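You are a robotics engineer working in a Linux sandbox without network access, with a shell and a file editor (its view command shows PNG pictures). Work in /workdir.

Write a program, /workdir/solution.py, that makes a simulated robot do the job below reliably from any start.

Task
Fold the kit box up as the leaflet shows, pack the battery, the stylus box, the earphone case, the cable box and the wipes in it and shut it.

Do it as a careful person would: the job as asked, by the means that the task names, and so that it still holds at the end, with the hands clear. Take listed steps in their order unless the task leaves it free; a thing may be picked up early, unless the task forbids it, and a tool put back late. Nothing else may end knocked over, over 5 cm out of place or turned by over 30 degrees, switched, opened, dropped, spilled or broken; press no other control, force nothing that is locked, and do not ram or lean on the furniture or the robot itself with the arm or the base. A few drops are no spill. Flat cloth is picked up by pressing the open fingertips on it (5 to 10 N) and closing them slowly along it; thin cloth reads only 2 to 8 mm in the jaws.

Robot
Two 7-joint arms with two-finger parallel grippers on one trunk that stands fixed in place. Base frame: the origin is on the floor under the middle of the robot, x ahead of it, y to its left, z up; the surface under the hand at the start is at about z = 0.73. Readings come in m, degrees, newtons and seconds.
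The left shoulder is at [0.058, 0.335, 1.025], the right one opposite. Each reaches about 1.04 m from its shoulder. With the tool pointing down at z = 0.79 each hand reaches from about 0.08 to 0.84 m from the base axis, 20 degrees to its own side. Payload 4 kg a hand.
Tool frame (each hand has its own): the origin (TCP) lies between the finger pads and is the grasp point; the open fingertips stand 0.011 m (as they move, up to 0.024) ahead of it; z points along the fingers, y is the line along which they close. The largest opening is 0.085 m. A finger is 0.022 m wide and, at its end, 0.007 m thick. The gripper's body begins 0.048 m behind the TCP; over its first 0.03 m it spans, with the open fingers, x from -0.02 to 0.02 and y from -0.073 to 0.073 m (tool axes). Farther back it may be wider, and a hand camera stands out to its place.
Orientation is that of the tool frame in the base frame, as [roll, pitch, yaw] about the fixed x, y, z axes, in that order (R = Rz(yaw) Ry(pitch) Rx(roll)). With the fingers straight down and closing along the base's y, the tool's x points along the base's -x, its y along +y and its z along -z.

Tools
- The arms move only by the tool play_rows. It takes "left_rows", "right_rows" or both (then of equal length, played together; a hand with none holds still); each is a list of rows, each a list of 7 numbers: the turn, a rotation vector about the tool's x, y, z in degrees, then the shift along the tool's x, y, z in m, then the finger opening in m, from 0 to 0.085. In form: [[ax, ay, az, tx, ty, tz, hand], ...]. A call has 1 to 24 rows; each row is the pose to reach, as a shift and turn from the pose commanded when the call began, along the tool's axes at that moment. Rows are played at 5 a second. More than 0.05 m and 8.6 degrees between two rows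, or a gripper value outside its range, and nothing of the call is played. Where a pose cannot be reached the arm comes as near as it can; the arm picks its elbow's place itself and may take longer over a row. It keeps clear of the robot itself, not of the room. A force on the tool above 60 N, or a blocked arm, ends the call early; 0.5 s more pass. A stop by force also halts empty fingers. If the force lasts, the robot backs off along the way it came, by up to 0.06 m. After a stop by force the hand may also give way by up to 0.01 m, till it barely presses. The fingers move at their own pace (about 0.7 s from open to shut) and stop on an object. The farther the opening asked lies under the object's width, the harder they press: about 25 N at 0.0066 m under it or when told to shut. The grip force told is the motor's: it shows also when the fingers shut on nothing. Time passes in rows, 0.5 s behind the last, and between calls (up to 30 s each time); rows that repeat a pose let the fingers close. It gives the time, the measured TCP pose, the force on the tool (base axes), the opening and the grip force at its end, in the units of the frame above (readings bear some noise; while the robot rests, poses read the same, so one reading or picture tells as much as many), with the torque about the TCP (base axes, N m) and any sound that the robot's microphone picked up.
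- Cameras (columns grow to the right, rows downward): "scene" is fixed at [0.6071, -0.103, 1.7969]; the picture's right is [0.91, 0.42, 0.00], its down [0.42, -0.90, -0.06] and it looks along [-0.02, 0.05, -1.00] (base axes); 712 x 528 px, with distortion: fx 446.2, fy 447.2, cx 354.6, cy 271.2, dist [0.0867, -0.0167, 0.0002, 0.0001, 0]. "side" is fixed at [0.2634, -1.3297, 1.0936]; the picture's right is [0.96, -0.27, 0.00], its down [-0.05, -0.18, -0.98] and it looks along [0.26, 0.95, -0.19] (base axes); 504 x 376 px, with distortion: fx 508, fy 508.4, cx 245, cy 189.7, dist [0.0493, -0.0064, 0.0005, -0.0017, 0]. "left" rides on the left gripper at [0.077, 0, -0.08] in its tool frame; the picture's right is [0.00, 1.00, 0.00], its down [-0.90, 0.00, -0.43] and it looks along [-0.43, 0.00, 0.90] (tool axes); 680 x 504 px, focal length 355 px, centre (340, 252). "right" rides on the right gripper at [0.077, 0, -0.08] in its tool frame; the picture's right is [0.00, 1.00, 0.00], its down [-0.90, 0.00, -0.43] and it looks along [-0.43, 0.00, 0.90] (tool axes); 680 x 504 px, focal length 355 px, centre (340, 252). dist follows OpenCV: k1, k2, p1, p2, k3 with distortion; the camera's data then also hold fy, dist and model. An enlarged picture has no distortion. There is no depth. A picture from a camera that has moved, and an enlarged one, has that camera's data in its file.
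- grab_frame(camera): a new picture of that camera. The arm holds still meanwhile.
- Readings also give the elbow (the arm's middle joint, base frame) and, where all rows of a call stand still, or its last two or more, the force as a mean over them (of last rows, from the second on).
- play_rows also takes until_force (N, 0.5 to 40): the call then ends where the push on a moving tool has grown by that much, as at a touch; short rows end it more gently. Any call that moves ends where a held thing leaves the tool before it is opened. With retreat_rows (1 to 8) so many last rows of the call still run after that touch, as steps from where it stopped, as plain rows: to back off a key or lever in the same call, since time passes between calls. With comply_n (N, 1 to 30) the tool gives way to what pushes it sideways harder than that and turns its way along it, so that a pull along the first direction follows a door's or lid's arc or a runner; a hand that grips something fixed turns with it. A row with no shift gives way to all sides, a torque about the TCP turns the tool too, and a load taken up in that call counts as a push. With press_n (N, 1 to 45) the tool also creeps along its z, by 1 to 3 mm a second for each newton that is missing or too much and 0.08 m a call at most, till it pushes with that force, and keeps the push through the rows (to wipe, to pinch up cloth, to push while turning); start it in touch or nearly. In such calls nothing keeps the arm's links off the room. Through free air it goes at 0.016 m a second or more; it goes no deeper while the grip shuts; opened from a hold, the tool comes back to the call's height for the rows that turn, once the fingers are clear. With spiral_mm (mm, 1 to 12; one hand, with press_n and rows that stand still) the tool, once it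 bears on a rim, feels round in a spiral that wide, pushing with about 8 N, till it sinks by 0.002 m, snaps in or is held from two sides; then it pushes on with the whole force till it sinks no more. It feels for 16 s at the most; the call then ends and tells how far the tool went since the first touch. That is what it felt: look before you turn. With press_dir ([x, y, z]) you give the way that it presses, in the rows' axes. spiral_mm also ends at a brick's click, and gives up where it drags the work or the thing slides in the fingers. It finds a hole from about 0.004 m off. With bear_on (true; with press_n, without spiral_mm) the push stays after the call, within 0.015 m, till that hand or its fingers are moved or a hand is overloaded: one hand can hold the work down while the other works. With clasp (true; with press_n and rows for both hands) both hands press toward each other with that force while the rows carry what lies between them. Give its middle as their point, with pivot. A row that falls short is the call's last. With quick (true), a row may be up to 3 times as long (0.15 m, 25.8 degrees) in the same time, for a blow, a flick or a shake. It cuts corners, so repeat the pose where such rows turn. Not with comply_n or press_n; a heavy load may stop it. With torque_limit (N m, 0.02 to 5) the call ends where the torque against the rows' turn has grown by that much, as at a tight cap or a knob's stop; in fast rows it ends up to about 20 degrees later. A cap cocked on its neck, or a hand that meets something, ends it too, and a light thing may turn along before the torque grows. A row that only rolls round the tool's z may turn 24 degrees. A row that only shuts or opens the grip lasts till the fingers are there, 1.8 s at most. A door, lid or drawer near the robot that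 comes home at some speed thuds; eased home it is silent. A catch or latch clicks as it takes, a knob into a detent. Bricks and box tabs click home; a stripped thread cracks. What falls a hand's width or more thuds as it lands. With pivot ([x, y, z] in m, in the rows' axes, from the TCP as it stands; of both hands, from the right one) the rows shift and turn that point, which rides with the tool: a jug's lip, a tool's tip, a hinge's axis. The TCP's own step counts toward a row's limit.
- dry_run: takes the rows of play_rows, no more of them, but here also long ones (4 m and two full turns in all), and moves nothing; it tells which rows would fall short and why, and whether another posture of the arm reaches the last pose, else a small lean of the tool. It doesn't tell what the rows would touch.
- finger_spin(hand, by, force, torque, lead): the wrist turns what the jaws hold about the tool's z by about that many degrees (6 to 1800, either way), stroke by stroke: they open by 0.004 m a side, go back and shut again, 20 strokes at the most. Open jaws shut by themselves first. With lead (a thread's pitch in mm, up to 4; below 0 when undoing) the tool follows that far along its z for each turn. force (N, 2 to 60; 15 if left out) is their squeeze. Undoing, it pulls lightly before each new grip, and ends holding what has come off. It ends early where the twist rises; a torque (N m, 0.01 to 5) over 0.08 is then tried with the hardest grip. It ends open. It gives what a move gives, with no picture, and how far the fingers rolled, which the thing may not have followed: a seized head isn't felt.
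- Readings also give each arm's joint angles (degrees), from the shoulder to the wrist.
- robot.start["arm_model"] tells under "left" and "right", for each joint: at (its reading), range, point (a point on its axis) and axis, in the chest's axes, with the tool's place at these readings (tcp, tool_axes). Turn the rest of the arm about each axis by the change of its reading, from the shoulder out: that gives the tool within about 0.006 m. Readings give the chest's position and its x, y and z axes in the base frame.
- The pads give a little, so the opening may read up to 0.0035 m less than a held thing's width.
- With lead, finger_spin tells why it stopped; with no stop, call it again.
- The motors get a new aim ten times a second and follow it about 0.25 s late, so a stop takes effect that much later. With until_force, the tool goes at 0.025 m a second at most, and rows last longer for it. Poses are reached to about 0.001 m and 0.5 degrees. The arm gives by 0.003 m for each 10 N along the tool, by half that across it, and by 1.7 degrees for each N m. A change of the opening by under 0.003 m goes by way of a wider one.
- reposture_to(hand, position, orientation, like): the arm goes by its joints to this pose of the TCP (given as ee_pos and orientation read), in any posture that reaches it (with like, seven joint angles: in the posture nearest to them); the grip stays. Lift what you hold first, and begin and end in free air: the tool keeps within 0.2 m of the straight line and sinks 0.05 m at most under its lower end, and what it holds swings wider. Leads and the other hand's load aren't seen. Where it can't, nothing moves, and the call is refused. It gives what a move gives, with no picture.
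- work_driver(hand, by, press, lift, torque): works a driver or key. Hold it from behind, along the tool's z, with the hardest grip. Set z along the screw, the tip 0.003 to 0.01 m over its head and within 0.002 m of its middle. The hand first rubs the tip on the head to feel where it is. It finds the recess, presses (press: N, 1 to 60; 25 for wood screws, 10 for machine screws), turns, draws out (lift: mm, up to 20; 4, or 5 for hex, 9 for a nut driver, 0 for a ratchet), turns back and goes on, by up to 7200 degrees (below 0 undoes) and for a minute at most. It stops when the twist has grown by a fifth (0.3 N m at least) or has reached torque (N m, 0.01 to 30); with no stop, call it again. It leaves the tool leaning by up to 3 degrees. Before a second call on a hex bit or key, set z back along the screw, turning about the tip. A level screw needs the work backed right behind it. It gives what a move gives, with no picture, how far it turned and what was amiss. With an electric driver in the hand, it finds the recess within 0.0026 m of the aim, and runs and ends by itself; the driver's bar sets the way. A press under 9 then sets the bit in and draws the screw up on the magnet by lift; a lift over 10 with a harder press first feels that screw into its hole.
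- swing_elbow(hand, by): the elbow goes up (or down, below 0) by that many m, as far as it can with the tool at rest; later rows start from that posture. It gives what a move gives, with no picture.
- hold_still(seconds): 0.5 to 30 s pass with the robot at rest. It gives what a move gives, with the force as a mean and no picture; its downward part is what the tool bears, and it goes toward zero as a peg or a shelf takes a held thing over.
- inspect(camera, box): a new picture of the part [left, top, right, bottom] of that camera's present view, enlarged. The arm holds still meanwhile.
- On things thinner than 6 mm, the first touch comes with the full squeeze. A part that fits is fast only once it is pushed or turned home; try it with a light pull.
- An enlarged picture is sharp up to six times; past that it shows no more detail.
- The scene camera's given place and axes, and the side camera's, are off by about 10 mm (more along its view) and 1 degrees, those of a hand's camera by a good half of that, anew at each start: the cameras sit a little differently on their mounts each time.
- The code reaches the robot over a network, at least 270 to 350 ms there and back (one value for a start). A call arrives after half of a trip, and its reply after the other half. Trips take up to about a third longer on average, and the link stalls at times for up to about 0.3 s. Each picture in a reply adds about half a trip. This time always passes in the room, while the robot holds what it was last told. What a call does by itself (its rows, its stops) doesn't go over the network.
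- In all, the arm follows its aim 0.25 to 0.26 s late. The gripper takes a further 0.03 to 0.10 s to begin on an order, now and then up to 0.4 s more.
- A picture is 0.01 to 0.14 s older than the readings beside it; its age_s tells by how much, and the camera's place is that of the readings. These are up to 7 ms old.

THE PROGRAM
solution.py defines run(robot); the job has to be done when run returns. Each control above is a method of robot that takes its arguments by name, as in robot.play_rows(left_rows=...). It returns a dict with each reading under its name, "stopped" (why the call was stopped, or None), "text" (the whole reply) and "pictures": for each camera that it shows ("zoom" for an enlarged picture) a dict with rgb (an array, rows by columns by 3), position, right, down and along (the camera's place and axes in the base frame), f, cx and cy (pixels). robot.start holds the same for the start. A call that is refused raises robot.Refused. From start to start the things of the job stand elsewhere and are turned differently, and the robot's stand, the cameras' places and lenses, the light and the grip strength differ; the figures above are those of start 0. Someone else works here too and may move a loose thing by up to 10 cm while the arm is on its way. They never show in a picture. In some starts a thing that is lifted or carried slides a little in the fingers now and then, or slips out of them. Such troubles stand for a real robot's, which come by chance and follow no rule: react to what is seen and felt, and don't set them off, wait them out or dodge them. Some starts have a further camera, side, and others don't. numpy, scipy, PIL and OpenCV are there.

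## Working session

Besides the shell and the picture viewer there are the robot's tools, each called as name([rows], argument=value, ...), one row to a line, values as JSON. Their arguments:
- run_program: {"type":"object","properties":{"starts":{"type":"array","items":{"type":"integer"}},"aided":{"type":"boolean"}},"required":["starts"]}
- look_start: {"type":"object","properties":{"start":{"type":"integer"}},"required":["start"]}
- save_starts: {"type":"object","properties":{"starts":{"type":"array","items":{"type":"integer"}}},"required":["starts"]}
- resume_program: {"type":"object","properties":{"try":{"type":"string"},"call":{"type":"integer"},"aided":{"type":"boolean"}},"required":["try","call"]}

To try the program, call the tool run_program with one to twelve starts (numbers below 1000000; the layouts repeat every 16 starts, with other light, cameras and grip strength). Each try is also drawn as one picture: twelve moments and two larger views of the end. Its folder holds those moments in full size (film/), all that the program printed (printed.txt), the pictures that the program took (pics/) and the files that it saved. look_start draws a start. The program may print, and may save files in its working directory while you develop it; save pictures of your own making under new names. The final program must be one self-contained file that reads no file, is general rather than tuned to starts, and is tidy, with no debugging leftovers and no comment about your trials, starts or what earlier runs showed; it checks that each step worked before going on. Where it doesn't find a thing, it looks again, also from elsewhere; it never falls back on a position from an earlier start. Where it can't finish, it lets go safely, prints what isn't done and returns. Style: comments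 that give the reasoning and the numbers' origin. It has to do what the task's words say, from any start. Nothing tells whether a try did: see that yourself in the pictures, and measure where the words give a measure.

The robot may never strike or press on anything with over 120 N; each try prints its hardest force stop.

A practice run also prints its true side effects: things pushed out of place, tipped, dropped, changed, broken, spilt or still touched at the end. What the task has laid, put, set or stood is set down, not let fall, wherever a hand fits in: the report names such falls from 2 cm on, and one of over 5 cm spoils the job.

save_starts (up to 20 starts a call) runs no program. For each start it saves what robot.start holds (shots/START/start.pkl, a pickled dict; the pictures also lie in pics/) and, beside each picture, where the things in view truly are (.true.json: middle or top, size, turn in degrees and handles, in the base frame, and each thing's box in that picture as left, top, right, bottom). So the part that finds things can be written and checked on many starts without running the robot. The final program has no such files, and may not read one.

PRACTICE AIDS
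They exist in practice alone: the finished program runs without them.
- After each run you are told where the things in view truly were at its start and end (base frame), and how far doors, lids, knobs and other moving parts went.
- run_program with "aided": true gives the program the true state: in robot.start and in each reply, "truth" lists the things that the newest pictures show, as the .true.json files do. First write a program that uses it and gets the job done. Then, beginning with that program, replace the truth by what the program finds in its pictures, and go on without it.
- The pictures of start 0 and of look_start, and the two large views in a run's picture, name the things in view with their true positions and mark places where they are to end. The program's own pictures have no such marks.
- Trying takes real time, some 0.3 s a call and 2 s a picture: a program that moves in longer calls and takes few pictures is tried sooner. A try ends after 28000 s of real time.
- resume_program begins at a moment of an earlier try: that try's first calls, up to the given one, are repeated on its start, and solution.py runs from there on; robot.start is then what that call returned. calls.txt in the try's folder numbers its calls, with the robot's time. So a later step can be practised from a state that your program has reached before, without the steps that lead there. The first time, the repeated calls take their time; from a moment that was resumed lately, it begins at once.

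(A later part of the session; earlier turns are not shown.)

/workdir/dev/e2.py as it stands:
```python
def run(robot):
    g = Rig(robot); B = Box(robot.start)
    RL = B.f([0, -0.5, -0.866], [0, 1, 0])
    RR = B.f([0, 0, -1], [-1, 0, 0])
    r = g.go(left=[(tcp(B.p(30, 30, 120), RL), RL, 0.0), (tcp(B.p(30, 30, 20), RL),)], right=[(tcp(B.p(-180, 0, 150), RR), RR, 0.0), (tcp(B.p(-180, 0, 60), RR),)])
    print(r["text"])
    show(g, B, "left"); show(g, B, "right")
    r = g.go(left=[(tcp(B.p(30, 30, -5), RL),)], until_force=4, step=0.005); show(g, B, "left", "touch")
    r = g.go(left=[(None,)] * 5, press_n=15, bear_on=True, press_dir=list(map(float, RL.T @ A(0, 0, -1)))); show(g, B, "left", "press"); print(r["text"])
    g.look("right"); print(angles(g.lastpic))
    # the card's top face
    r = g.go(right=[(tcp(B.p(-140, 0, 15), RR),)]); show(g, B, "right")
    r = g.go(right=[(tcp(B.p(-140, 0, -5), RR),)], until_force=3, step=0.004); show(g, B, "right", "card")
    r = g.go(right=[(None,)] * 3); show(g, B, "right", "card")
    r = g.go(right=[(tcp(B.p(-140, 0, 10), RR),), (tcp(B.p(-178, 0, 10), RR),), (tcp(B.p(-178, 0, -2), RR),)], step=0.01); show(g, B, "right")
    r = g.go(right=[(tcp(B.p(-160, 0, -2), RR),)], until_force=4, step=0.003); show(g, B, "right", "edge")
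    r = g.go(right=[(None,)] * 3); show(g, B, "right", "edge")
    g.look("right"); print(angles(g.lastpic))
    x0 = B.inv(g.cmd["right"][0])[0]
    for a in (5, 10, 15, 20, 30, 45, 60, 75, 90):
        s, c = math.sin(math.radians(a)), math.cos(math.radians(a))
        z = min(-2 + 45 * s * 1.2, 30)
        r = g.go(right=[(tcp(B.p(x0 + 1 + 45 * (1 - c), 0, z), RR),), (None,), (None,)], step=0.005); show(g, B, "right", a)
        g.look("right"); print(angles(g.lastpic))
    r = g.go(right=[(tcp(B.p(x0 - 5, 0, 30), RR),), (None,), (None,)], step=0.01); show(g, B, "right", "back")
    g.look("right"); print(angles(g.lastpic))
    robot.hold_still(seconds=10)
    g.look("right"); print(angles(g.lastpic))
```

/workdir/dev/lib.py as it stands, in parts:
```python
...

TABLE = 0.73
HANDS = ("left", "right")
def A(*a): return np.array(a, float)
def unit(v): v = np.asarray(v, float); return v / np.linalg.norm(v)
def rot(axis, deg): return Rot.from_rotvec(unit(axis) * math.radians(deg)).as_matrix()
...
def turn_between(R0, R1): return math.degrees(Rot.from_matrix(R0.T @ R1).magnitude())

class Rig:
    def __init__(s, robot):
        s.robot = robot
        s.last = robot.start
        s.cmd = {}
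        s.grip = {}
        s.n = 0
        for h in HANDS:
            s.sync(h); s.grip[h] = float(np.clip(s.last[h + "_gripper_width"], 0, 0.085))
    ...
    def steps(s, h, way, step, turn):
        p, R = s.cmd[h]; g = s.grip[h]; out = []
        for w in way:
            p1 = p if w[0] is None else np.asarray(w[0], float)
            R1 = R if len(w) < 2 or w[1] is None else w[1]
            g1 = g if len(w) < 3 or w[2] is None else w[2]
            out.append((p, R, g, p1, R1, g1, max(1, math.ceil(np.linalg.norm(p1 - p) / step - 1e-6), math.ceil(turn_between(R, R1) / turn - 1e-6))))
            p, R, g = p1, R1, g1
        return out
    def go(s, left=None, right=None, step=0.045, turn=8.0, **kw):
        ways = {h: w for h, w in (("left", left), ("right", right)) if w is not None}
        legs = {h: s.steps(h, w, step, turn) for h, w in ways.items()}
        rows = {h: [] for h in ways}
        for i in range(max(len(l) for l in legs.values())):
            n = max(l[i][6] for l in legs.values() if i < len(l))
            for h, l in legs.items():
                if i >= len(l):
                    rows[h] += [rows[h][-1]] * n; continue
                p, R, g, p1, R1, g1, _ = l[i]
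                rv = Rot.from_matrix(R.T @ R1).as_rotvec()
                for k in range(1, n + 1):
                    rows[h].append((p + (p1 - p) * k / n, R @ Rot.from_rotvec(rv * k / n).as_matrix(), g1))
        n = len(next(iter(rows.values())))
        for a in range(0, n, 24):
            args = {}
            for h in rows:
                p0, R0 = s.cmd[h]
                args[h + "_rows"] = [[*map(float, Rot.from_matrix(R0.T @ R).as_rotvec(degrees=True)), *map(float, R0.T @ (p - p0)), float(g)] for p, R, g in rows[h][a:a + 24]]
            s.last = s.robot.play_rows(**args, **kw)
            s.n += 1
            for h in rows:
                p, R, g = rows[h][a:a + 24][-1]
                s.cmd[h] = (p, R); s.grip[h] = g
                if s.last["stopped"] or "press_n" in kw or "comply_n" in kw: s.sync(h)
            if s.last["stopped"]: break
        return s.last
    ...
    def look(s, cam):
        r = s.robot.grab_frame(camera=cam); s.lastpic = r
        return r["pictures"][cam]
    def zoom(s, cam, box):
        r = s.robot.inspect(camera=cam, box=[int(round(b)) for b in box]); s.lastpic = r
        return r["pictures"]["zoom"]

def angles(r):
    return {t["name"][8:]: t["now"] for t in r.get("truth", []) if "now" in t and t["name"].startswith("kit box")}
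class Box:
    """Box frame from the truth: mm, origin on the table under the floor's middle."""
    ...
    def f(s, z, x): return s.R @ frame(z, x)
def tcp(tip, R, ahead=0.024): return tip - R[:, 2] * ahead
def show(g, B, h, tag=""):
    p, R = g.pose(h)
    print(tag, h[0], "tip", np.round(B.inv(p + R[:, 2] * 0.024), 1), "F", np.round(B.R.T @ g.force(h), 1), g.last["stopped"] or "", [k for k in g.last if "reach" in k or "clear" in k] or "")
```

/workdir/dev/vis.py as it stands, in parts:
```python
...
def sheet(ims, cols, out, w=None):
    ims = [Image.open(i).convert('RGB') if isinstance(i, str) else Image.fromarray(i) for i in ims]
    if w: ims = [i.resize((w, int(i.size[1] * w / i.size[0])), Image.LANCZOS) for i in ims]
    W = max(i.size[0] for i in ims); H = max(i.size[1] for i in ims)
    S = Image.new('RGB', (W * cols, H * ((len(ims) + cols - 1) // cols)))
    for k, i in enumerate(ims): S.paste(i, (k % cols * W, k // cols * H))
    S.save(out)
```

```bash
cd /workdir; pip list 2>/dev/null | head -30; python3 - <<'EOF'
s=open('dev/lib.py').read()
s=s.replace('''class Rig:''','''DOWN = np.diag([1.0, -1.0, -1.0])
def ori(heading, lean=0.0, toward=0.0):
    """Tool pointing down, camera side toward `heading`; the wrist then leans by `lean` to the azimuth `toward`."""
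    t = math.radians(toward)
    return rot([-math.sin(t), math.cos(t), 0], lean) @ rot([0, 0, 1], heading) @ DOWN
def split(h, R):
    up = -R[:, 2]; ax = np.cross([0, 0, 1], up); n = np.linalg.norm(ax)
    tilt = ax / n * math.atan2(n, up[2]) if n > 1e-9 else np.zeros(3)
    Z = Rot.from_rotvec(-tilt).as_matrix() @ R
    psi = math.degrees(math.atan2(Z[1, 0], Z[0, 0]))
    lo = 130 if h == "left" else -130
    return tilt, lo + (psi - lo) % 360
def join(tilt, psi): return Rot.from_rotvec(tilt).as_matrix() @ rot([0, 0, 1], psi) @ DOWN
def blend(h, R0, R1, t):
    a, b = split(h, R0), split(h, R1)
    return join(a[0] + (b[0] - a[0]) * t, a[1] + (b[1] - a[1]) * t)
def sweep(h, R0, R1):
    return 12 * max(turn_between(blend(h, R0, R1, k / 12), blend(h, R0, R1, (k + 1) / 12)) for k in range(12))

class Rig:''')
s=s.replace("math.ceil(turn_between(R, R1) / turn - 1e-6)","math.ceil(sweep(h, R, R1) / turn - 1e-6)")
s=s.replace("                rv = Rot.from_matrix(R.T @ R1).as_rotvec()\n","")
s=s.replace("R @ Rot.from_rotvec(rv * k / n).as_matrix()","blend(h, R, R1, k / n)")
s=s.replace('''            s.n += 1
''','''            s.n += 1
            s.short = [k + ": " + str(v) for k, v in s.last.items() if "out of reach" in k]
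            if s.short: print("SHORT", s.short)
''')
s=s.replace('if s.last["stopped"] or "press_n"','if s.last["stopped"] or s.short or "press_n"')
s=s.replace('if s.last["stopped"]: break','if s.last["stopped"] or s.short: break')
s=s.replace(''', [k for k in g.last if "reach" in k or "clear" in k] or "")''',')')
s+='''
SHORTN = {"left side": "LS", "right side": "RS", "left front ear": "LFE", "right front ear": "RFE", "left back ear": "LBE", "right back ear": "RBE", "front wall": "FW", "wall top": "WT", "inner wall": "IW", "back wall": "BW", "lid": "LID", "left lid wing": "LW", "right lid wing": "RW"}
def peek(g, cam, tag=""):
    g.look(cam); a = angles(g.lastpic)
    b = [t for t in g.lastpic.get("truth", []) if t["name"] == "kit box"]
    print("   ", tag, "#%d" % g.n, " ".join("%s=%.0f" % (SHORTN.get(k, k), v) for k, v in sorted(a.items())), [(t["centre"], t["yaw"], t["tilt"]) for t in b])
'''
open('dev/lib.py','w').write(s)
s=open('dev/e2.py').read()
s=s.replace("RL = B.f([0, -0.5, -0.866], [0, 1, 0])","RL = B.R @ ori(0, 25, 90)")
s=s.replace('g.look("right"); print(angles(g.lastpic))','peek(g, "right")').replace('; print(r["text"])','').replace('    print(r["text"])\n','')
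open('dev/e2.py','w').write(s)
EOF
cat dev/lib.py dev/e2.py > solution.py
```

```text
(no output)
```

run_program(starts=[14], aided=true)

```text
start 14: the program ran to its end; ended at 56 s after 34 calls; force stops 0; side effects: kit box is still touched; picture: runs/005_start14/film.png
truly, at the start (base frame, m): kit box middle [0.559, -0.154, 0.731], turned 180.0 degrees; battery middle [0.463, 0.057, 0.739], turned -98.0 degrees; kit box inside top [0.559, -0.156, 0.733], turned 180.0 degrees; stylus box middle [0.47, 0.138, 0.738], turned 87.0 degrees; earphone case middle [0.596, 0.108, 0.739], turned -3.0 degrees; cable box middle [0.676, 0.085, 0.739], turned -88.0 degrees; wipes middle [0.719, 0.019, 0.738], turned -96.0 degrees; grey castor wheel middle [0.483, 0.208, 0.739], turned -90.0 degrees; castor body middle [0.624, 0.268, 0.757], turned -90.0 degrees; grey castor wheel middle [0.483, 0.292, 0.739], turned -90.0 degrees; body rest middle [0.63, 0.268, 0.745], turned -90.0 degrees; castor stem middle [0.483, 0.365, 0.758], turned -90.0 degrees; kit box inner wall middle [0.559, -0.004, 0.731], turned to 0.0 degrees (shut 90.0, open 0.0); kit box back wall middle [0.558, -0.253, 0.731], turned to -0.0 degrees (shut 90.0, open 0.0); kit box right side middle [0.419, -0.154, 0.731], turned to 0.0 degrees (shut 90.0, open 0.0); kit box wall top middle [0.559, -0.029, 0.731], turned to -0.0 degrees (shut 90.0, open 0.0)
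truly, at the end (base frame, m): kit box middle [0.561, -0.156, 0.731], turned 180.0 degrees; battery middle [0.463, 0.057, 0.739], turned -98.0 degrees; kit box inside top [0.561, -0.158, 0.733], turned 180.0 degrees; stylus box middle [0.47, 0.138, 0.738], turned 87.0 degrees; earphone case middle [0.596, 0.108, 0.739], turned -3.0 degrees; cable box middle [0.676, 0.085, 0.739], turned -88.0 degrees; wipes middle [0.719, 0.019, 0.738], turned -96.0 degrees; kit box right side middle [0.422, -0.156, 0.732], turned to 0.1 degrees (shut 90.0, open 0.0); kit box front wall middle [0.562, -0.057, 0.731], turned to 0.0 degrees (shut 90.0, open 0.0); kit box wall top middle [0.562, -0.031, 0.732], turned to -0.0 degrees (shut 90.0, open 0.0); kit box inner wall middle [0.562, -0.006, 0.732], turned to -0.0 degrees (shut 90.0, open 0.0); kit box right front ear middle [0.423, -0.054, 0.732], turned to 0.0 degrees (shut 90.0, open 0.0); kit box left side middle [0.701, -0.156, 0.732], turned to 0.0 degrees (shut 90.0, open 0.0); kit box right back ear middle [0.422, -0.255, 0.732], turned to 0.0 degrees (shut 90.0, open 0.0); kit box left front ear middle [0.701, -0.055, 0.732], turned to 0.0 degrees (shut 90.0, open 0.0); kit box back wall middle [0.561, -0.255, 0.731], turned to 0.0 degrees (shut 90.0, open 0.0)
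truly, parts that move: kit box inner wall turns from 90 (shut) to 0 (open) degrees: 0 at the start, 0 to 0 on the way, -0 at the end; kit box back wall turns from 90 (shut) to 0 (open) degrees: -0 at the start, -0 to -0 on the way, 0 at the end; kit box right side turns from 90 (shut) to 0 (open) degrees: 0 at the start, 0 to 0.1 on the way, 0.1 at the end; kit box wall top turns from 90 (shut) to 0 (open) degrees: -0 at the start, -0 to -0 on the way, -0 at the end; kit box front wall turns from 90 (shut) to 0 (open) degrees: -0 at the start, -0 to -0 on the way, 0 at the end; kit box left side turns from 90 (shut) to 0 (open) degrees: 0 at the start, 0 to 0 on the way, 0 at the end; kit box left front ear turns from 90 (shut) to 0 (open) degrees: -0 at the start, -0 to -0 on the way, 0 at the end; kit box right back ear turns from 90 (shut) to 0 (open) degrees: 0 at the start, 0 to 0 on the way, 0 at the end
along as the tool got
press l tip [30.1 28.3  3.4] F [-3.6  4.7 15.9] 
     #4 BW=0 FW=0 IW=-0 LFE=0 LS=0 RBE=0 RFE=0 RS=0 WT=-0 [([0.56, -0.155, 0.731], 180.0, 0)]
 r tip [-139.3    0.6   11.8] F [-0.2 -0.4 -1.3] 
card r tip [-138.8    0.7    2.8] F [0.  0.1 0.3] stopped in row 4 (right hand): the force on the tool changed by as much as was asked; the commanded pose now lies on the row's line, as far along as the tool got
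card r tip [-138.7    0.7    2.8] F [ 0.8 -0.5 -0.5] 
 r tip [-1.802e+02  1.500e+00  1.000e-01] F [0.6 0.1 1. ] 
edge r tip [-1.708e+02 -1.300e+00 -1.000e-01] F [0.5 0.  0.1] stopped in row 5 (right hand): the force on the tool changed by as much as was asked; the commanded pose now lies on the row's line, as far along as the tool got
edge r tip [-170.8   -1.2    0. ] F [-0.6  0.1 -0.2] 
     #10 BW=0 FW=0 IW=-0 LFE=0 LS=0 RBE=0 RFE=0 RS=0 WT=-0 [([0.561, -0.156, 0.731], 180.0, 0)]
5 r tip [-169.8    0.9    2.8] F [-0.8 -0.3  0.3] 
     #11 BW=0 FW=0 IW=-0 LFE=0 LS=0 RBE=0 RFE=0 RS=0 WT=-0 [([0.561, -0.156, 0.731], 180.0, 0)]
10 r tip [-168.5    0.8    7.2] F [ 0.3 -0.3  0.4] 
     #12 BW=0 FW=0 IW=-0 LFE=0 LS=0 RBE=0 RFE=0 RS=0 WT=-0 [([0.561, -0.156, 0.731], 180.0, 0)]
15 r tip [-167.9    1.2   12.1] F [0.8 0.7 0.2] 
     #13 BW=0 FW=0 IW=-0 LFE=0 LS=0 RBE=0 RFE=0 RS=0 WT=-0 [([0.561, -0.156, 0.731], 180.0, 0)]
20 r tip [-167.9    0.6   15.7] F [ 0.6  0.4 -0.1] 
     #14 BW=0 FW=0 IW=-0 LFE=0 LS=0 RBE=0 RFE=0 RS=0 WT=-0 [([0.561, -0.156, 0.731], 180.0, 0)]
30 r tip [-163.7   -0.6   24.6] F [-1.2  0.5 -0.1] 
     #15 BW=0 FW=0 IW=-0 LFE=0 LS=0 RBE=0 RFE=0 RS=0 WT=-0 [([0.561, -0.156, 0.731], 180.0, 0)]
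45 r tip [-1.568e+02 -1.000e-01  2.970e+01] F [ 0.  -0.1 -0.2] 
     #16 BW=0 FW=0 IW=-0 LFE=0 LS=0 RBE=0 RFE=0 RS=0 WT=-0 [([0.561, -0.156, 0.731], 180.0, 0)]
60 r tip [-147.4    0.3   28.8] F [ 0.7 -0.2 -0.2] 
     #17 BW=0 FW=0 IW=-0 LFE=0 LS=0 RBE=0 RFE=0 RS=0 WT=-0 [([0.561, -0.156, 0.731], 180.0, 0)]
75 r tip [-137.1    1.3   30.5] F [-0.3 -0.7  0. ] 
     #18 BW=0 FW=0 IW=-0 LFE=0 LS=0 RBE=0 RFE=0 RS=0 WT=-0 [([0.561, -0.156, 0.731], 180.0, 0)]
90 r tip [-125.9    0.4   28.9] F [ 0.3 -0.4  0.3] 
     #19 BW=0 FW=0 IW=-0 LFE=0 LS=0 RBE=0 RFE=0 RS=0 WT=-0 [([0.561, -0.156, 0.731], 180.0, 0)]
back r tip [-176.5    1.    29.4] F [ 0.  -0.1  0.3] 
     #20 BW=0 FW=0 IW=-0 LFE=0 LS=0 RBE=0 RFE=0 RS=0 WT=-0 [([0.561, -0.156, 0.731], 180.0, 0)]
     #20 BW=0 FW=0 IW=-0 LFE=0 LS=0 RBE=0 RFE=0 RS=0 WT=-0 [([0.561, -0.156, 0.731], 180.0, 0)]
```

```bash
cd /workdir; python3 - <<'EOF'
s=open('dev/lib.py').read()
s=s.replace('''g.last["stopped"] or "")''','''(g.last["stopped"] or "")[:14])''')
s=s.replace("TABLE = 0.73","np.set_printoptions(suppress=True, linewidth=200)\nTABLE = 0.73")
s+='''
def tdir(g, h, d): return [float(v) for v in g.cmd[h][1].T @ unit(d)]
'''
open('dev/lib.py','w').write(s)
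EOF
cat > dev/e2.py <<'EOF'
def run(robot):
    g = Rig(robot); B = Box(robot.start)
    RL = B.R @ ori(0, 25, 90)
    RR = B.R @ ori(180)
    r = g.go(left=[(tcp(B.p(30, 30, 120), RL), RL, 0.0), (tcp(B.p(30, 30, 12), RL),)], right=[(tcp(B.p(-178, 0, 150), RR), RR, 0.0), (tcp(B.p(-178, 0, 20), RR),)])
    r = g.go(left=[(tcp(B.p(30, 30, 5), RL),)], right=[(tcp(B.p(-176, 0, 0.5), RR),)], step=0.004); show(g, B, "left", "touch")
    r = g.go(left=[(None,)] * 6, press_n=20, bear_on=True, press_dir=tdir(g, "left", [0, 0, -1])); show(g, B, "left", "press")
    show(g, B, "right")
    r = g.go(right=[(None,)] * 8, press_n=6, press_dir=tdir(g, "right", B.R[:, 0])); show(g, B, "right", "edge")
    peek(g, "right")
    for k in range(4):
        p = g.cmd["right"][0]
        r = g.go(right=[(p + A(0, 0, 0.005),)], step=0.001, press_n=6, press_dir=tdir(g, "right", B.R[:, 0])); show(g, B, "right", k); show(g, B, "left", k)
        peek(g, "right")
    for x in (-150, -135, -127, -115, -105):
        r = g.go(right=[(tcp(B.p(x, 0, 20 if x < -140 else 30), RR),), (None,), (None,)], step=0.004); show(g, B, "right", x)
        peek(g, "right")
        if x > -130:
            r = g.go(right=[(tcp(B.p(-165, 0, 25), RR),), (None,), (None,)], step=0.01)
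            peek(g, "right", "back")
    robot.hold_still(seconds=10)
    peek(g, "right")
EOF
cat dev/lib.py dev/e2.py > solution.py
```

```text
(no output)
```

run_program(starts=[14], aided=true)

```text
start 14: the program ran to its end; ended at 62 s after 32 calls; force stops 0; side effects: kit box is still touched; picture: runs/006_start14/film.png
truly, at the start (base frame, m): kit box middle [0.559, -0.154, 0.731], turned 180.0 degrees; battery middle [0.463, 0.057, 0.739], turned -98.0 degrees; kit box inside top [0.559, -0.156, 0.733], turned 180.0 degrees; stylus box middle [0.47, 0.138, 0.738], turned 87.0 degrees; earphone case middle [0.596, 0.108, 0.739], turned -3.0 degrees; cable box middle [0.676, 0.085, 0.739], turned -88.0 degrees; wipes middle [0.719, 0.019, 0.738], turned -96.0 degrees; grey castor wheel middle [0.483, 0.208, 0.739], turned -90.0 degrees; castor body middle [0.624, 0.268, 0.757], turned -90.0 degrees; grey castor wheel middle [0.483, 0.292, 0.739], turned -90.0 degrees; body rest middle [0.63, 0.268, 0.745], turned -90.0 degrees; castor stem middle [0.483, 0.365, 0.758], turned -90.0 degrees; kit box inner wall middle [0.559, -0.004, 0.731], turned to 0.0 degrees (shut 90.0, open 0.0); kit box back wall middle [0.558, -0.253, 0.731], turned to -0.0 degrees (shut 90.0, open 0.0); kit box right side middle [0.419, -0.154, 0.731], turned to 0.0 degrees (shut 90.0, open 0.0); kit box wall top middle [0.559, -0.029, 0.731], turned to -0.0 degrees (shut 90.0, open 0.0)
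truly, at the end (base frame, m): kit box middle [0.563, -0.157, 0.731], turned -180.0 degrees; battery middle [0.463, 0.057, 0.739], turned -98.0 degrees; kit box inside top [0.563, -0.158, 0.733], turned -180.0 degrees; stylus box middle [0.47, 0.138, 0.738], turned 87.0 degrees; earphone case middle [0.596, 0.108, 0.739], turned -3.0 degrees; cable box middle [0.676, 0.085, 0.739], turned -88.0 degrees; wipes middle [0.719, 0.019, 0.738], turned -96.0 degrees; kit box right side middle [0.423, -0.157, 0.731], turned to 0.0 degrees (shut 90.0, open 0.0); kit box front wall middle [0.563, -0.057, 0.731], turned to 0.0 degrees (shut 90.0, open 0.0); kit box wall top middle [0.562, -0.032, 0.732], turned to -0.0 degrees (shut 90.0, open 0.0); kit box right front ear middle [0.424, -0.055, 0.732], turned to 0.0 degrees (shut 90.0, open 0.0); kit box right back ear middle [0.424, -0.256, 0.732], turned to 0.0 degrees (shut 90.0, open 0.0); kit box left side middle [0.702, -0.157, 0.731], turned to 0.0 degrees (shut 90.0, open 0.0); kit box inner wall middle [0.562, -0.006, 0.732], turned to -0.0 degrees (shut 90.0, open 0.0); kit box left front ear middle [0.702, -0.055, 0.732], turned to 0.0 degrees (shut 90.0, open 0.0); kit box back wall middle [0.563, -0.256, 0.731], turned to 0.0 degrees (shut 90.0, open 0.0)
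truly, parts that move: kit box inner wall turns from 90 (shut) to 0 (open) degrees: 0 at the start, 0 to 0 on the way, -0 at the end; kit box back wall turns from 90 (shut) to 0 (open) degrees: -0 at the start, -0 to -0 on the way, 0 at the end; kit box right side turns from 90 (shut) to 0 (open) degrees: 0 at the start, 0 to 7.6 on the way, 0 at the end; kit box wall top turns from 90 (shut) to 0 (open) degrees: -0 at the start, -0 to -0 on the way, -0 at the end; kit box front wall turns from 90 (shut) to 0 (open) degrees: -0 at the start, -0 to -0 on the way, 0 at the end; kit box left side turns from 90 (shut) to 0 (open) degrees: 0 at the start, 0 to 0 on the way, 0 at the end; kit box left front ear turns from 90 (shut) to 0 (open) degrees: -0 at the start, -0 to -0 on the way, 0 at the end; kit box right back ear turns from 90 (shut) to 0 (open) degrees: 0 at the start, 0 to 0 on the way, 0 at the end
touch l tip [30.2 28.8  6.4] F [0.8 0.  0.1] 
press l tip [31.6 27.8  3.2] F [-5.4  5.8 21.3] 
 r tip [-175.7    0.7   -0.1] F [-0.7  0.7  2.4] 
edge r tip [-171.3   -0.2   -0.1] F [-6.2  0.5  4.9] 
     #5 BW=0 FW=0 IW=-0 LFE=0 LS=0 RBE=0 RFE=0 RS=0 WT=-0 [([0.56, -0.156, 0.731], 180.0, 0)]
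0 r tip [-169.9   -1.3    2. ] F [-3.8 -1.6 -1.5] 
0 l tip [33.4 26.7  3.2] F [-1.4  2.7 18.8] 
     #6 BW=0 FW=0 IW=-0 LFE=0 LS=0 RBE=0 RFE=0 RS=3 WT=-0 [([0.561, -0.156, 0.731], 180.0, 0)]
1 r tip [-168.8   -1.7    5.9] F [-6.  -0.9 -1.6] 
1 l tip [34.2 26.3  3.4] F [-2.   2.7 19.4] 
     #7 BW=0 FW=0 IW=-0 LFE=0 LS=0 RBE=0 RFE=0 RS=8 WT=-0 [([0.562, -0.156, 0.731], -180.0, 0)]
2 r tip [-164.2   -0.8   13.7] F [-0.5 -0.3  0.3] 
2 l tip [34.5 26.2  3.4] F [-1.2  2.9 19.2] 
     #8 BW=0 FW=0 IW=-0 LFE=0 LS=0 RBE=0 RFE=0 RS=0 WT=-0 [([0.563, -0.157, 0.731], -180.0, 0)]
3 r tip [-150.9   -0.6   18.4] F [ 0.2 -0.1 -0.5] 
3 l tip [34.5 26.2  3.4] F [-0.5  1.7 19.1] 
     #9 BW=0 FW=0 IW=-0 LFE=0 LS=0 RBE=0 RFE=0 RS=0 WT=-0 [([0.563, -0.157, 0.731], -180.0, 0)]
-150 r tip [-150.3    0.1   20.4] F [ 0.4 -0.4  0.1] 
     #10 BW=0 FW=0 IW=-0 LFE=0 LS=0 RBE=0 RFE=0 RS=0 WT=-0 [([0.563, -0.157, 0.731], -180.0, 0)]
-135 r tip [-134.2   -0.3   30.9] F [-0.4 -0.5  0. ] 
     #11 BW=0 FW=0 IW=-0 LFE=0 LS=0 RBE=0 RFE=0 RS=0 WT=-0 [([0.563, -0.157, 0.731], -180.0, 0)]
-127 r tip [-127.5    1.4   30.6] F [0.5 0.4 0. ] 
     #12 BW=0 FW=0 IW=-0 LFE=0 LS=0 RBE=0 RFE=0 RS=0 WT=-0 [([0.563, -0.157, 0.731], -180.0, 0)]
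    back #13 BW=0 FW=0 IW=-0 LFE=0 LS=0 RBE=0 RFE=0 RS=0 WT=-0 [([0.563, -0.157, 0.731], -180.0, 0)]
-115 r tip [-114.9    0.5   31.1] F [-0.7 -0.7  0.7] 
     #14 BW=0 FW=0 IW=-0 LFE=0 LS=0 RBE=0 RFE=0 RS=0 WT=-0 [([0.563, -0.157, 0.731], -180.0, 0)]
    back #15 BW=0 FW=0 IW=-0 LFE=0 LS=0 RBE=0 RFE=0 RS=0 WT=-0 [([0.563, -0.157, 0.731], -180.0, 0)]
-105 r tip [-106.     0.4   29.8] F [-0.5  0.4  0.8] 
     #16 BW=0 FW=0 IW=-0 LFE=0 LS=0 RBE=0 RFE=0 RS=0 WT=-0 [([0.563, -0.157, 0.731], -180.0, 0)]
    back #17 BW=0 FW=0 IW=-0 LFE=0 LS=0 RBE=0 RFE=0 RS=0 WT=-0 [([0.563, -0.157, 0.731], -180.0, 0)]
     #17 BW=0 FW=0 IW=-0 LFE=0 LS=0 RBE=0 RFE=0 RS=0 WT=-0 [([0.563, -0.157, 0.731], -180.0, 0)]
```

```bash
cd /workdir; cat >> dev/lib.py <<'EOF'
_log = open("log.txt", "w")
def print(*a):
    _log.write(" ".join(str(x) for x in a) + "\n"); _log.flush()
def zoom_at(g, cam, p, half):
    c = g.look(cam) if cam in HANDS else g.robot.start["pictures"][cam]
    d = p - c["position"]; z = d @ c["along"]
    u, v = c["f"] * (d @ c["right"]) / z + c["cx"], c["f"] * (d @ c["down"]) / z + c["cy"]
    w = half / z * c["f"]; H, W = c["rgb"].shape[:2]
    return g.zoom(cam, [max(0, u - w), max(0, v - w * .74), min(W, u + w), min(H, v + w * .74)])
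EOF
cat > dev/e3.py <<'EOF'
def run(robot):
    g = Rig(robot); B = Box(robot.start)
    RL = B.R @ ori(0, 25, 90)
    RR = B.R @ ori(180)
    # fingers seen by the other camera
    Rv = ori(90, 45, 90)
    g.go(left=[(A(0.5, 0.0, 0.95), Rv, 0.085)], right=[(A(0.5, -0.14, 0.93), ori(180), 0.0)])
    zoom_at(g, "left", A(0.5, -0.14, 0.93), 0.07)
    g.go(right=[(A(0.5, -0.14, 0.93), ori(90), 0.0)])
    zoom_at(g, "left", A(0.5, -0.14, 0.93), 0.07)
    g.go(left=[(A(0.6, 0.05, 0.95), RL, 0.0)], right=[(tcp(B.p(-178, 0, 150), RR), RR, 0.0)])
    r = g.go(left=[(tcp(B.p(30, 30, 120), RL), RL, 0.0), (tcp(B.p(30, 30, 12), RL),)], right=[(tcp(B.p(-178, 0, 150), RR), RR, 0.0), (tcp(B.p(-178, 0, 20), RR),)])
    r = g.go(left=[(tcp(B.p(30, 30, 5), RL),)], step=0.004); show(g, B, "left", "touch")
    r = g.go(left=[(None,)] * 6, press_n=25, bear_on=True, press_dir=tdir(g, "left", [0, 0, -1])); show(g, B, "left", "press")
    for psi, half, F in ((180, 11, 8), (90, 7, 8), (90, 7, 4)):
        RR = B.R @ ori(psi)
        g.go(right=[(tcp(B.p(-166 - half, 0, 30), RR), RR), (tcp(B.p(-166 - half, 0, 4), RR), RR)])
        r = g.go(right=[(tcp(B.p(-164 - half, 0, 1.0), RR),)], step=0.002); show(g, B, "right", "table")
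        r = g.go(right=[(None,)] * 8, press_n=F, press_dir=tdir(g, "right", B.R[:, 0])); show(g, B, "right", "edge")
        p = g.cmd["right"][0]
        arc = lambda a: p + B.R @ A(45 * (1 - math.cos(math.radians(a))), 0, 45 * math.sin(math.radians(a))) / 1000
        r = g.go(right=[(arc(a),) for a in range(3, 31, 3)], press_n=F, press_dir=tdir(g, "right", B.R @ A(1, 0, -0.25))); show(g, B, "right", "arc"); show(g, B, "left")
        peek(g, "right")
        g.go(right=[(tcp(B.p(-190, 0, 30), RR), RR)])
        peek(g, "right", "free")
EOF
cat dev/lib.py dev/e3.py > solution.py
```

```text
(no output)
```

run_program(starts=[14], aided=true)

```text
start 14: the program ran to its end; ended at 56 s after 32 calls; force stops 0; side effects: kit box is still touched; picture: runs/007_start14/film.png
truly, at the start (base frame, m): kit box middle [0.559, -0.154, 0.731], turned 180.0 degrees; battery middle [0.463, 0.057, 0.739], turned -98.0 degrees; kit box inside top [0.559, -0.156, 0.733], turned 180.0 degrees; stylus box middle [0.47, 0.138, 0.738], turned 87.0 degrees; earphone case middle [0.596, 0.108, 0.739], turned -3.0 degrees; cable box middle [0.676, 0.085, 0.739], turned -88.0 degrees; wipes middle [0.719, 0.019, 0.738], turned -96.0 degrees; grey castor wheel middle [0.483, 0.208, 0.739], turned -90.0 degrees; castor body middle [0.624, 0.268, 0.757], turned -90.0 degrees; grey castor wheel middle [0.483, 0.292, 0.739], turned -90.0 degrees; body rest middle [0.63, 0.268, 0.745], turned -90.0 degrees; castor stem middle [0.483, 0.365, 0.758], turned -90.0 degrees; kit box inner wall middle [0.559, -0.004, 0.731], turned to 0.0 degrees (shut 90.0, open 0.0); kit box back wall middle [0.558, -0.253, 0.731], turned to -0.0 degrees (shut 90.0, open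 0.0); kit box right side middle [0.419, -0.154, 0.731], turned to 0.0 degrees (shut 90.0, open 0.0); kit box wall top middle [0.559, -0.029, 0.731], turned to -0.0 degrees (shut 90.0, open 0.0)
truly, at the end (base frame, m): kit box middle [0.565, -0.157, 0.731], turned 180.0 degrees; battery middle [0.463, 0.057, 0.739], turned -98.0 degrees; kit box inside top [0.565, -0.159, 0.733], turned 180.0 degrees; stylus box middle [0.47, 0.138, 0.738], turned 87.0 degrees; earphone case middle [0.596, 0.108, 0.739], turned -3.0 degrees; cable box middle [0.676, 0.085, 0.739], turned -88.0 degrees; wipes middle [0.719, 0.019, 0.738], turned -96.0 degrees; kit box front wall middle [0.565, -0.058, 0.732], turned to 0.1 degrees (shut 90.0, open 0.0); kit box right side middle [0.426, -0.157, 0.731], turned to 0.0 degrees (shut 90.0, open 0.0); kit box wall top middle [0.565, -0.032, 0.732], turned to -0.0 degrees (shut 90.0, open 0.0); kit box inner wall middle [0.565, -0.007, 0.732], turned to -0.0 degrees (shut 90.0, open 0.0); kit box left side middle [0.704, -0.157, 0.732], turned to 0.1 degrees (shut 90.0, open 0.0); kit box right front ear middle [0.426, -0.055, 0.732], turned to 0.0 degrees (shut 90.0, open 0.0); kit box left front ear middle [0.704, -0.055, 0.732], turned to 0.1 degrees (shut 90.0, open 0.0); kit box right back ear middle [0.426, -0.256, 0.732], turned to 0.2 degrees (shut 90.0, open 0.0); kit box back wall middle [0.565, -0.256, 0.731], turned to 0.0 degrees (shut 90.0, open 0.0)
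truly, parts that move: kit box inner wall turns from 90 (shut) to 0 (open) degrees: 0 at the start, 0 to 0 on the way, -0 at the end; kit box back wall turns from 90 (shut) to 0 (open) degrees: -0 at the start, -0 to -0 on the way, 0 at the end; kit box right side turns from 90 (shut) to 0 (open) degrees: 0 at the start, 0 to 0 on the way, 0 at the end; kit box wall top turns from 90 (shut) to 0 (open) degrees: -0 at the start, -0 to -0 on the way, -0 at the end; kit box front wall turns from 90 (shut) to 0 (open) degrees: -0 at the start, -0 to 0.1 on the way, 0.1 at the end; kit box right back ear turns from 90 (shut) to 0 (open) degrees: 0 at the start, 0 to 0.2 on the way, 0.2 at the end; kit box right front ear turns from 90 (shut) to 0 (open) degrees: -0 at the start, -0 to -0 on the way, 0 at the end; kit box left side turns from 90 (shut) to 0 (open) degrees: 0 at the start, 0 to 0.1 on the way, 0.1 at the end
```

```bash
cd /workdir; d=$(ls -d runs/* | tail -1); ls $d $d/pics | grep -v json | tr '\n' ' '; cat $d/log.txt $d/*/log.txt
```

```text
runs/007_start14: calls.txt film film.png log.txt pics printed.txt solution.py  runs/007_start14/pics: 000_left.png 000_right.png 000_scene.png 000_side.png 004_left.png 005_zoom.png 008_left.png 009_zoom.png 021_right.png 023_right.png 030_right.png 032_right.png 039_right.png 041_right.png touch l tip [28.9 29.2  6. ] F [0.7 0.  0.8] 
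press l tip [31.7 26.8  3.3] F [-6.1  5.3 25.2] 
table r tip [-175.4    0.7    2. ] F [ 0.1 -0.2 -0.8] 
edge r tip [-168.5   -0.3    2.2] F [-7.9 -1.2  2.5] 
arc r tip [-143.4    1.    21.4] F [-0.1 -0.8  0.1] 
 l tip [35.8 25.6  3.3] F [-0.9  2.9 24.1] 
     #11 BW=0 FW=0 IW=-0 LFE=0 LS=0 RBE=0 RFE=0 RS=0 WT=-0 [([0.565, -0.157, 0.731], -180.0, 0)]
    free #12 BW=0 FW=0 IW=-0 LFE=0 LS=0 RBE=0 RFE=0 RS=0 WT=-0 [([0.565, -0.157, 0.731], -180.0, 0)]
table r tip [-171.1   -0.7    2.1] F [ 0.   0.  -1.2] 
edge r tip [-150.    -0.7    2.7] F [-1.3 -0.7  2.9] 
arc r tip [-113.7   -0.4   16.7] F [-0.5  0.   0.1] 
 l tip [35.9 25.5  3.3] F [-0.9  3.2 24.9] 
     #16 BW=0 FW=0 IW=-0 LFE=0 LS=0 RBE=0 RFE=0 RS=0 WT=-0 [([0.565, -0.157, 0.731], -180.0, 0)]
    free #17 BW=0 FW=0 IW=-0 LFE=0 LS=0 RBE=0 RFE=0 RS=0 WT=-0 [([0.565, -0.157, 0.731], -180.0, 0)]
table r tip [-170.2   -0.6    0.6] F [ 0.4  0.7 -0.8] 
edge r tip [-159.2   -0.6    2.1] F [-1.7 -0.1  4.6] 
arc r tip [-139.3   -0.5   20.2] F [-0.7 -0.7  1.2] 
 l tip [35.9 25.5  3.3] F [-1.   3.5 24.2] 
     #21 BW=0 FW=0 IW=-0 LFE=0 LS=0 RBE=0 RFE=0 RS=0 WT=-0 [([0.565, -0.157, 0.731], 180.0, 0)]
    free #22 BW=0 FW=0 IW=-0 LFE=0 LS=0 RBE=0 RFE=0 RS=0 WT=-0 [([0.565, -0.157, 0.731], 180.0, 0)]cat: 'runs/007_start14/*/log.txt': No such file or directory
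```

```bash
cd /workdir; python3 -c "
import sys; sys.path.insert(0,'dev')
from vis import *
d='runs/007_start14/pics/'
sheet([d+'005_zoom.png',d+'009_zoom.png'],2,'pics/b.png')
"
```

```text
(no output)
```

View /workdir/pics/b.png

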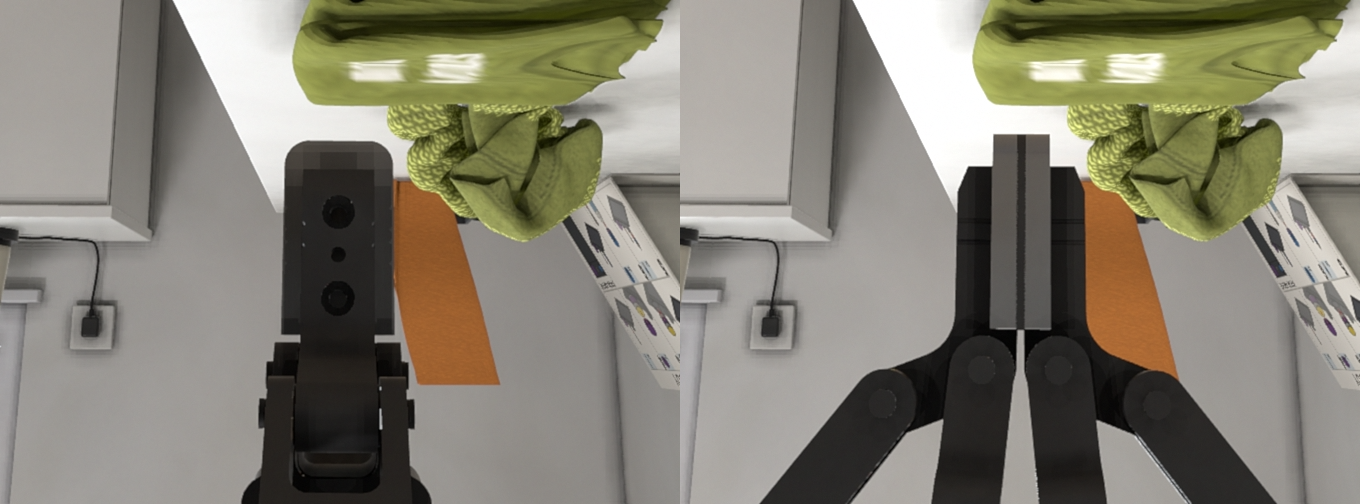

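```bash
cd /workdir; cat > dev/e3.py <<'EOF'
def run(robot):
    g = Rig(robot); B = Box(robot.start)
    RL = B.R @ ori(0, 15, 90)
    RR = B.R @ ori(90)
    r = g.go(left=[(tcp(B.p(30, 20, 120), RL), RL, 0.0), (tcp(B.p(30, 20, 12), RL),)], right=[(tcp(B.p(-178, 0, 150), RR), RR, 0.0), (tcp(B.p(-178, 0, 20), RR),)])
    r = g.go(left=[(tcp(B.p(30, 20, 5), RL),)], step=0.004); show(g, B, "left", "touch")
    r = g.go(left=[(None,)] * 6, press_n=25, bear_on=True, press_dir=tdir(g, "left", [0, 0, -1])); show(g, B, "left", "press")
    for psi, half, F in ((90, 6, 7), (180, 11, 7), (90, 6, 4)):
        RR = B.R @ ori(psi)
        g.go(right=[(tcp(B.p(-163 - half, 0, 50), RR), RR), (tcp(B.p(-163 - half, 0, 4), RR), RR)])
        r = g.go(right=[(tcp(B.p(-162 - half, 0, -2.0), RR),), (None,), (None,)], step=0.002); show(g, B, "right", "table")
        r = g.go(right=[(None,)] * 8, press_n=F, press_dir=tdir(g, "right", B.R[:, 0])); show(g, B, "right", "edge")
        p = g.cmd["right"][0]
        arc = lambda a: p + B.R @ A(45 * (1 - math.cos(math.radians(a))), 0, 45 * math.sin(math.radians(a))) / 1000
        r = g.go(right=[(arc(a),) for a in range(3, 28, 3)], press_n=F, press_dir=tdir(g, "right", B.R @ A(1, 0, -0.25))); show(g, B, "right", "arc"); show(g, B, "left")
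        peek(g, "right")
        g.go(right=[(tcp(B.p(-190, 0, 30), RR), RR)])
        peek(g, "right", "free")
EOF
cat dev/lib.py dev/e3.py > solution.py; cat > dev/last <<'EOF'
#!/bin/bash
cd /workdir; d=$(ls -d runs/* | tail -1); echo $d; cut -c1-260 $d/log.txt; cat $d/printed.txt | tail -20
EOF
chmod +x dev/last
```

```text
(no output)
```

run_program(starts=[14], aided=true)

```text
start 14: the program ran to its end; ended at 48 s after 25 calls; force stops 0; side effects: kit box is still touched; picture: runs/008_start14/film.png
truly, at the start (base frame, m): kit box middle [0.559, -0.154, 0.731], turned 180.0 degrees; battery middle [0.463, 0.057, 0.739], turned -98.0 degrees; kit box inside top [0.559, -0.156, 0.733], turned 180.0 degrees; stylus box middle [0.47, 0.138, 0.738], turned 87.0 degrees; earphone case middle [0.596, 0.108, 0.739], turned -3.0 degrees; cable box middle [0.676, 0.085, 0.739], turned -88.0 degrees; wipes middle [0.719, 0.019, 0.738], turned -96.0 degrees; grey castor wheel middle [0.483, 0.208, 0.739], turned -90.0 degrees; castor body middle [0.624, 0.268, 0.757], turned -90.0 degrees; grey castor wheel middle [0.483, 0.292, 0.739], turned -90.0 degrees; body rest middle [0.63, 0.268, 0.745], turned -90.0 degrees; castor stem middle [0.483, 0.365, 0.758], turned -90.0 degrees; kit box inner wall middle [0.559, -0.004, 0.731], turned to 0.0 degrees (shut 90.0, open 0.0); kit box back wall middle [0.558, -0.253, 0.731], turned to -0.0 degrees (shut 90.0, open 0.0); kit box right side middle [0.419, -0.154, 0.731], turned to 0.0 degrees (shut 90.0, open 0.0); kit box wall top middle [0.559, -0.029, 0.731], turned to -0.0 degrees (shut 90.0, open 0.0)
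truly, at the end (base frame, m): kit box middle [0.565, -0.158, 0.731], turned -180.0 degrees; battery middle [0.463, 0.057, 0.739], turned -98.0 degrees; kit box inside top [0.565, -0.16, 0.733], turned -180.0 degrees; stylus box middle [0.47, 0.138, 0.738], turned 87.0 degrees; earphone case middle [0.596, 0.108, 0.739], turned -3.0 degrees; cable box middle [0.676, 0.085, 0.739], turned -88.0 degrees; wipes middle [0.719, 0.019, 0.738], turned -96.0 degrees; kit box right side middle [0.426, -0.159, 0.731], turned to 0.0 degrees (shut 90.0, open 0.0); kit box front wall middle [0.565, -0.059, 0.731], turned to 0.0 degrees (shut 90.0, open 0.0); kit box wall top middle [0.564, -0.033, 0.732], turned to -0.0 degrees (shut 90.0, open 0.0); kit box left side middle [0.705, -0.157, 0.732], turned to 0.1 degrees (shut 90.0, open 0.0); kit box right front ear middle [0.426, -0.057, 0.732], turned to 0.0 degrees (shut 90.0, open 0.0); kit box right back ear middle [0.427, -0.258, 0.732], turned to 0.3 degrees (shut 90.0, open 0.0); kit box inner wall middle [0.564, -0.008, 0.732], turned to -0.0 degrees (shut 90.0, open 0.0); kit box back wall middle [0.566, -0.257, 0.731], turned to 0.0 degrees (shut 90.0, open 0.0); kit box left front ear middle [0.704, -0.055, 0.732], turned to 0.0 degrees (shut 90.0, open 0.0)
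truly, parts that move: kit box inner wall turns from 90 (shut) to 0 (open) degrees: 0 at the start, 0 to 0 on the way, -0 at the end; kit box back wall turns from 90 (shut) to 0 (open) degrees: -0 at the start, -0 to -0 on the way, 0 at the end; kit box right side turns from 90 (shut) to 0 (open) degrees: 0 at the start, 0 to 0 on the way, 0 at the end; kit box wall top turns from 90 (shut) to 0 (open) degrees: -0 at the start, -0 to -0 on the way, -0 at the end; kit box front wall turns from 90 (shut) to 0 (open) degrees: -0 at the start, -0 to -0 on the way, 0 at the end; kit box left side turns from 90 (shut) to 0 (open) degrees: 0 at the start, 0 to 0.1 on the way, 0.1 at the end; kit box right back ear turns from 90 (shut) to 0 (open) degrees: 0 at the start, 0 to 0.3 on the way, 0.3 at the end; kit box right front ear turns from 90 (shut) to 0 (open) degrees: -0 at the start, -0 to -0 on the way, 0 at the end
```

```bash
/workdir/dev/last
```

```text
runs/008_start14
touch l tip [28.4 19.8  5. ] F [0.1 0.  0.5] 
press l tip [31.  17.7  2.8] F [-7.4  6.6 24.2] 
table r tip [-167.     0.8   -0.4] F [-1.5 -0.4  9.8] 
edge r tip [-165.9    0.6   -0.1] F [-8.2  1.6 11.2] 
arc r tip [-151.1   -0.4   14.9] F [ 0.   0.1 -0.7] 
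 l tip [34.1 16.1  2.7] F [-2.1  1.4 23.4] 
     #8 BW=0 FW=0 IW=-0 LFE=0 LS=0 RBE=0 RFE=0 RS=0 WT=-0 [([0.563, -0.157, 0.731], -180.0, 0)]
    free #9 BW=0 FW=0 IW=-0 LFE=0 LS=0 RBE=0 RFE=0 RS=0 WT=-0 [([0.563, -0.157, 0.731], -180.0, 0)]
table r tip [-172.6   -0.4   -0.1] F [-0.9  0.3  4.3] 
edge r tip [-168.     0.1   -0.2] F [-6.   0.6  6.6] 
arc r tip [-157.4   -0.5   18. ] F [0.2 0.2 0.2] 
 l tip [36.  15.4  2.6] F [ 0.3  1.1 22.3] 
     #13 BW=0 FW=0 IW=-0 LFE=0 LS=0 RBE=0 RFE=0 RS=0 WT=-0 [([0.565, -0.158, 0.731], -180.0, 0)]
    free #14 BW=0 FW=0 IW=-0 LFE=0 LS=0 RBE=0 RFE=0 RS=0 WT=-0 [([0.565, -0.158, 0.731], -180.0, 0)]
table r tip [-167.6    0.2   -0.1] F [-1.5  0.3  3.5] 
edge r tip [-167.5    0.2   -0.1] F [-4.7 -0.4  3.6] 
arc r tip [-149.8    0.2   16.3] F [ 0.7 -0.8 -0.8] 
 l tip [36.  15.4  2.6] F [-0.6  1.7 24.2] 
     #18 BW=0 FW=0 IW=-0 LFE=0 LS=0 RBE=0 RFE=0 RS=0 WT=-0 [([0.565, -0.158, 0.731], -180.0, 0)]
    free #19 BW=0 FW=0 IW=-0 LFE=0 LS=0 RBE=0 RFE=0 RS=0 WT=-0 [([0.565, -0.158, 0.731], -180.0, 0)]
```

```bash
cd /workdir
cat > dev/e3.py <<'EOF'
def run(robot):
    g = Rig(robot); B = Box(robot.start)
    RL = B.R @ ori(0, 15, 90)
    RR = B.R @ ori(90)
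    r = g.go(left=[(tcp(B.p(30, 20, 120), RL), RL, 0.0), (tcp(B.p(30, 20, 12), RL),)], right=[(tcp(B.p(-178, 0, 150), RR), RR, 0.0), (tcp(B.p(-178, 0, 20), RR),)])
    r = g.go(left=[(tcp(B.p(30, 20, 5), RL),)], step=0.004); show(g, B, "left", "touch")
    r = g.go(left=[(None,)] * 6, press_n=25, bear_on=True, press_dir=tdir(g, "left", [0, 0, -1])); show(g, B, "left", "press")
    for psi, half, F, top in ((90, 6, 9, 20), (180, 11, 9, 30), (90, 6, 9, 60)):
        RR = B.R @ ori(psi)
        g.go(right=[(tcp(B.p(-163 - half, 0, 50), RR), RR), (tcp(B.p(-163 - half, 0, 1.5), RR), RR)])
        r = g.go(right=[(None,)] * 4, press_n=1.5); show(g, B, "right", "table")
        r = g.go(right=[(None,)] * 10, press_n=F, press_dir=tdir(g, "right", B.R[:, 0])); show(g, B, "right", "edge")
        p = g.cmd["right"][0]
        arc = lambda a: p + B.R @ A(45 * (1 - math.cos(math.radians(a))) + a / 30, 0, 45 * math.sin(math.radians(a))) / 1000
        r = g.go(right=[(arc(a),) for a in range(10, top + 1, 10)]); show(g, B, "right", "arc"); show(g, B, "left")
        peek(g, "right")
        r = g.go(right=[(None,)] * 2); show(g, B, "right", "still")
        g.go(right=[(tcp(B.p(-190, 0, 45), RR), RR)])
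        peek(g, "right", "free")
        if angles(g.lastpic)["right side"] > 3: break
    robot.hold_still(seconds=10)
    peek(g, "right", "later")
EOF
cat dev/lib.py dev/e3.py > solution.py
```

```text
(no output)
```

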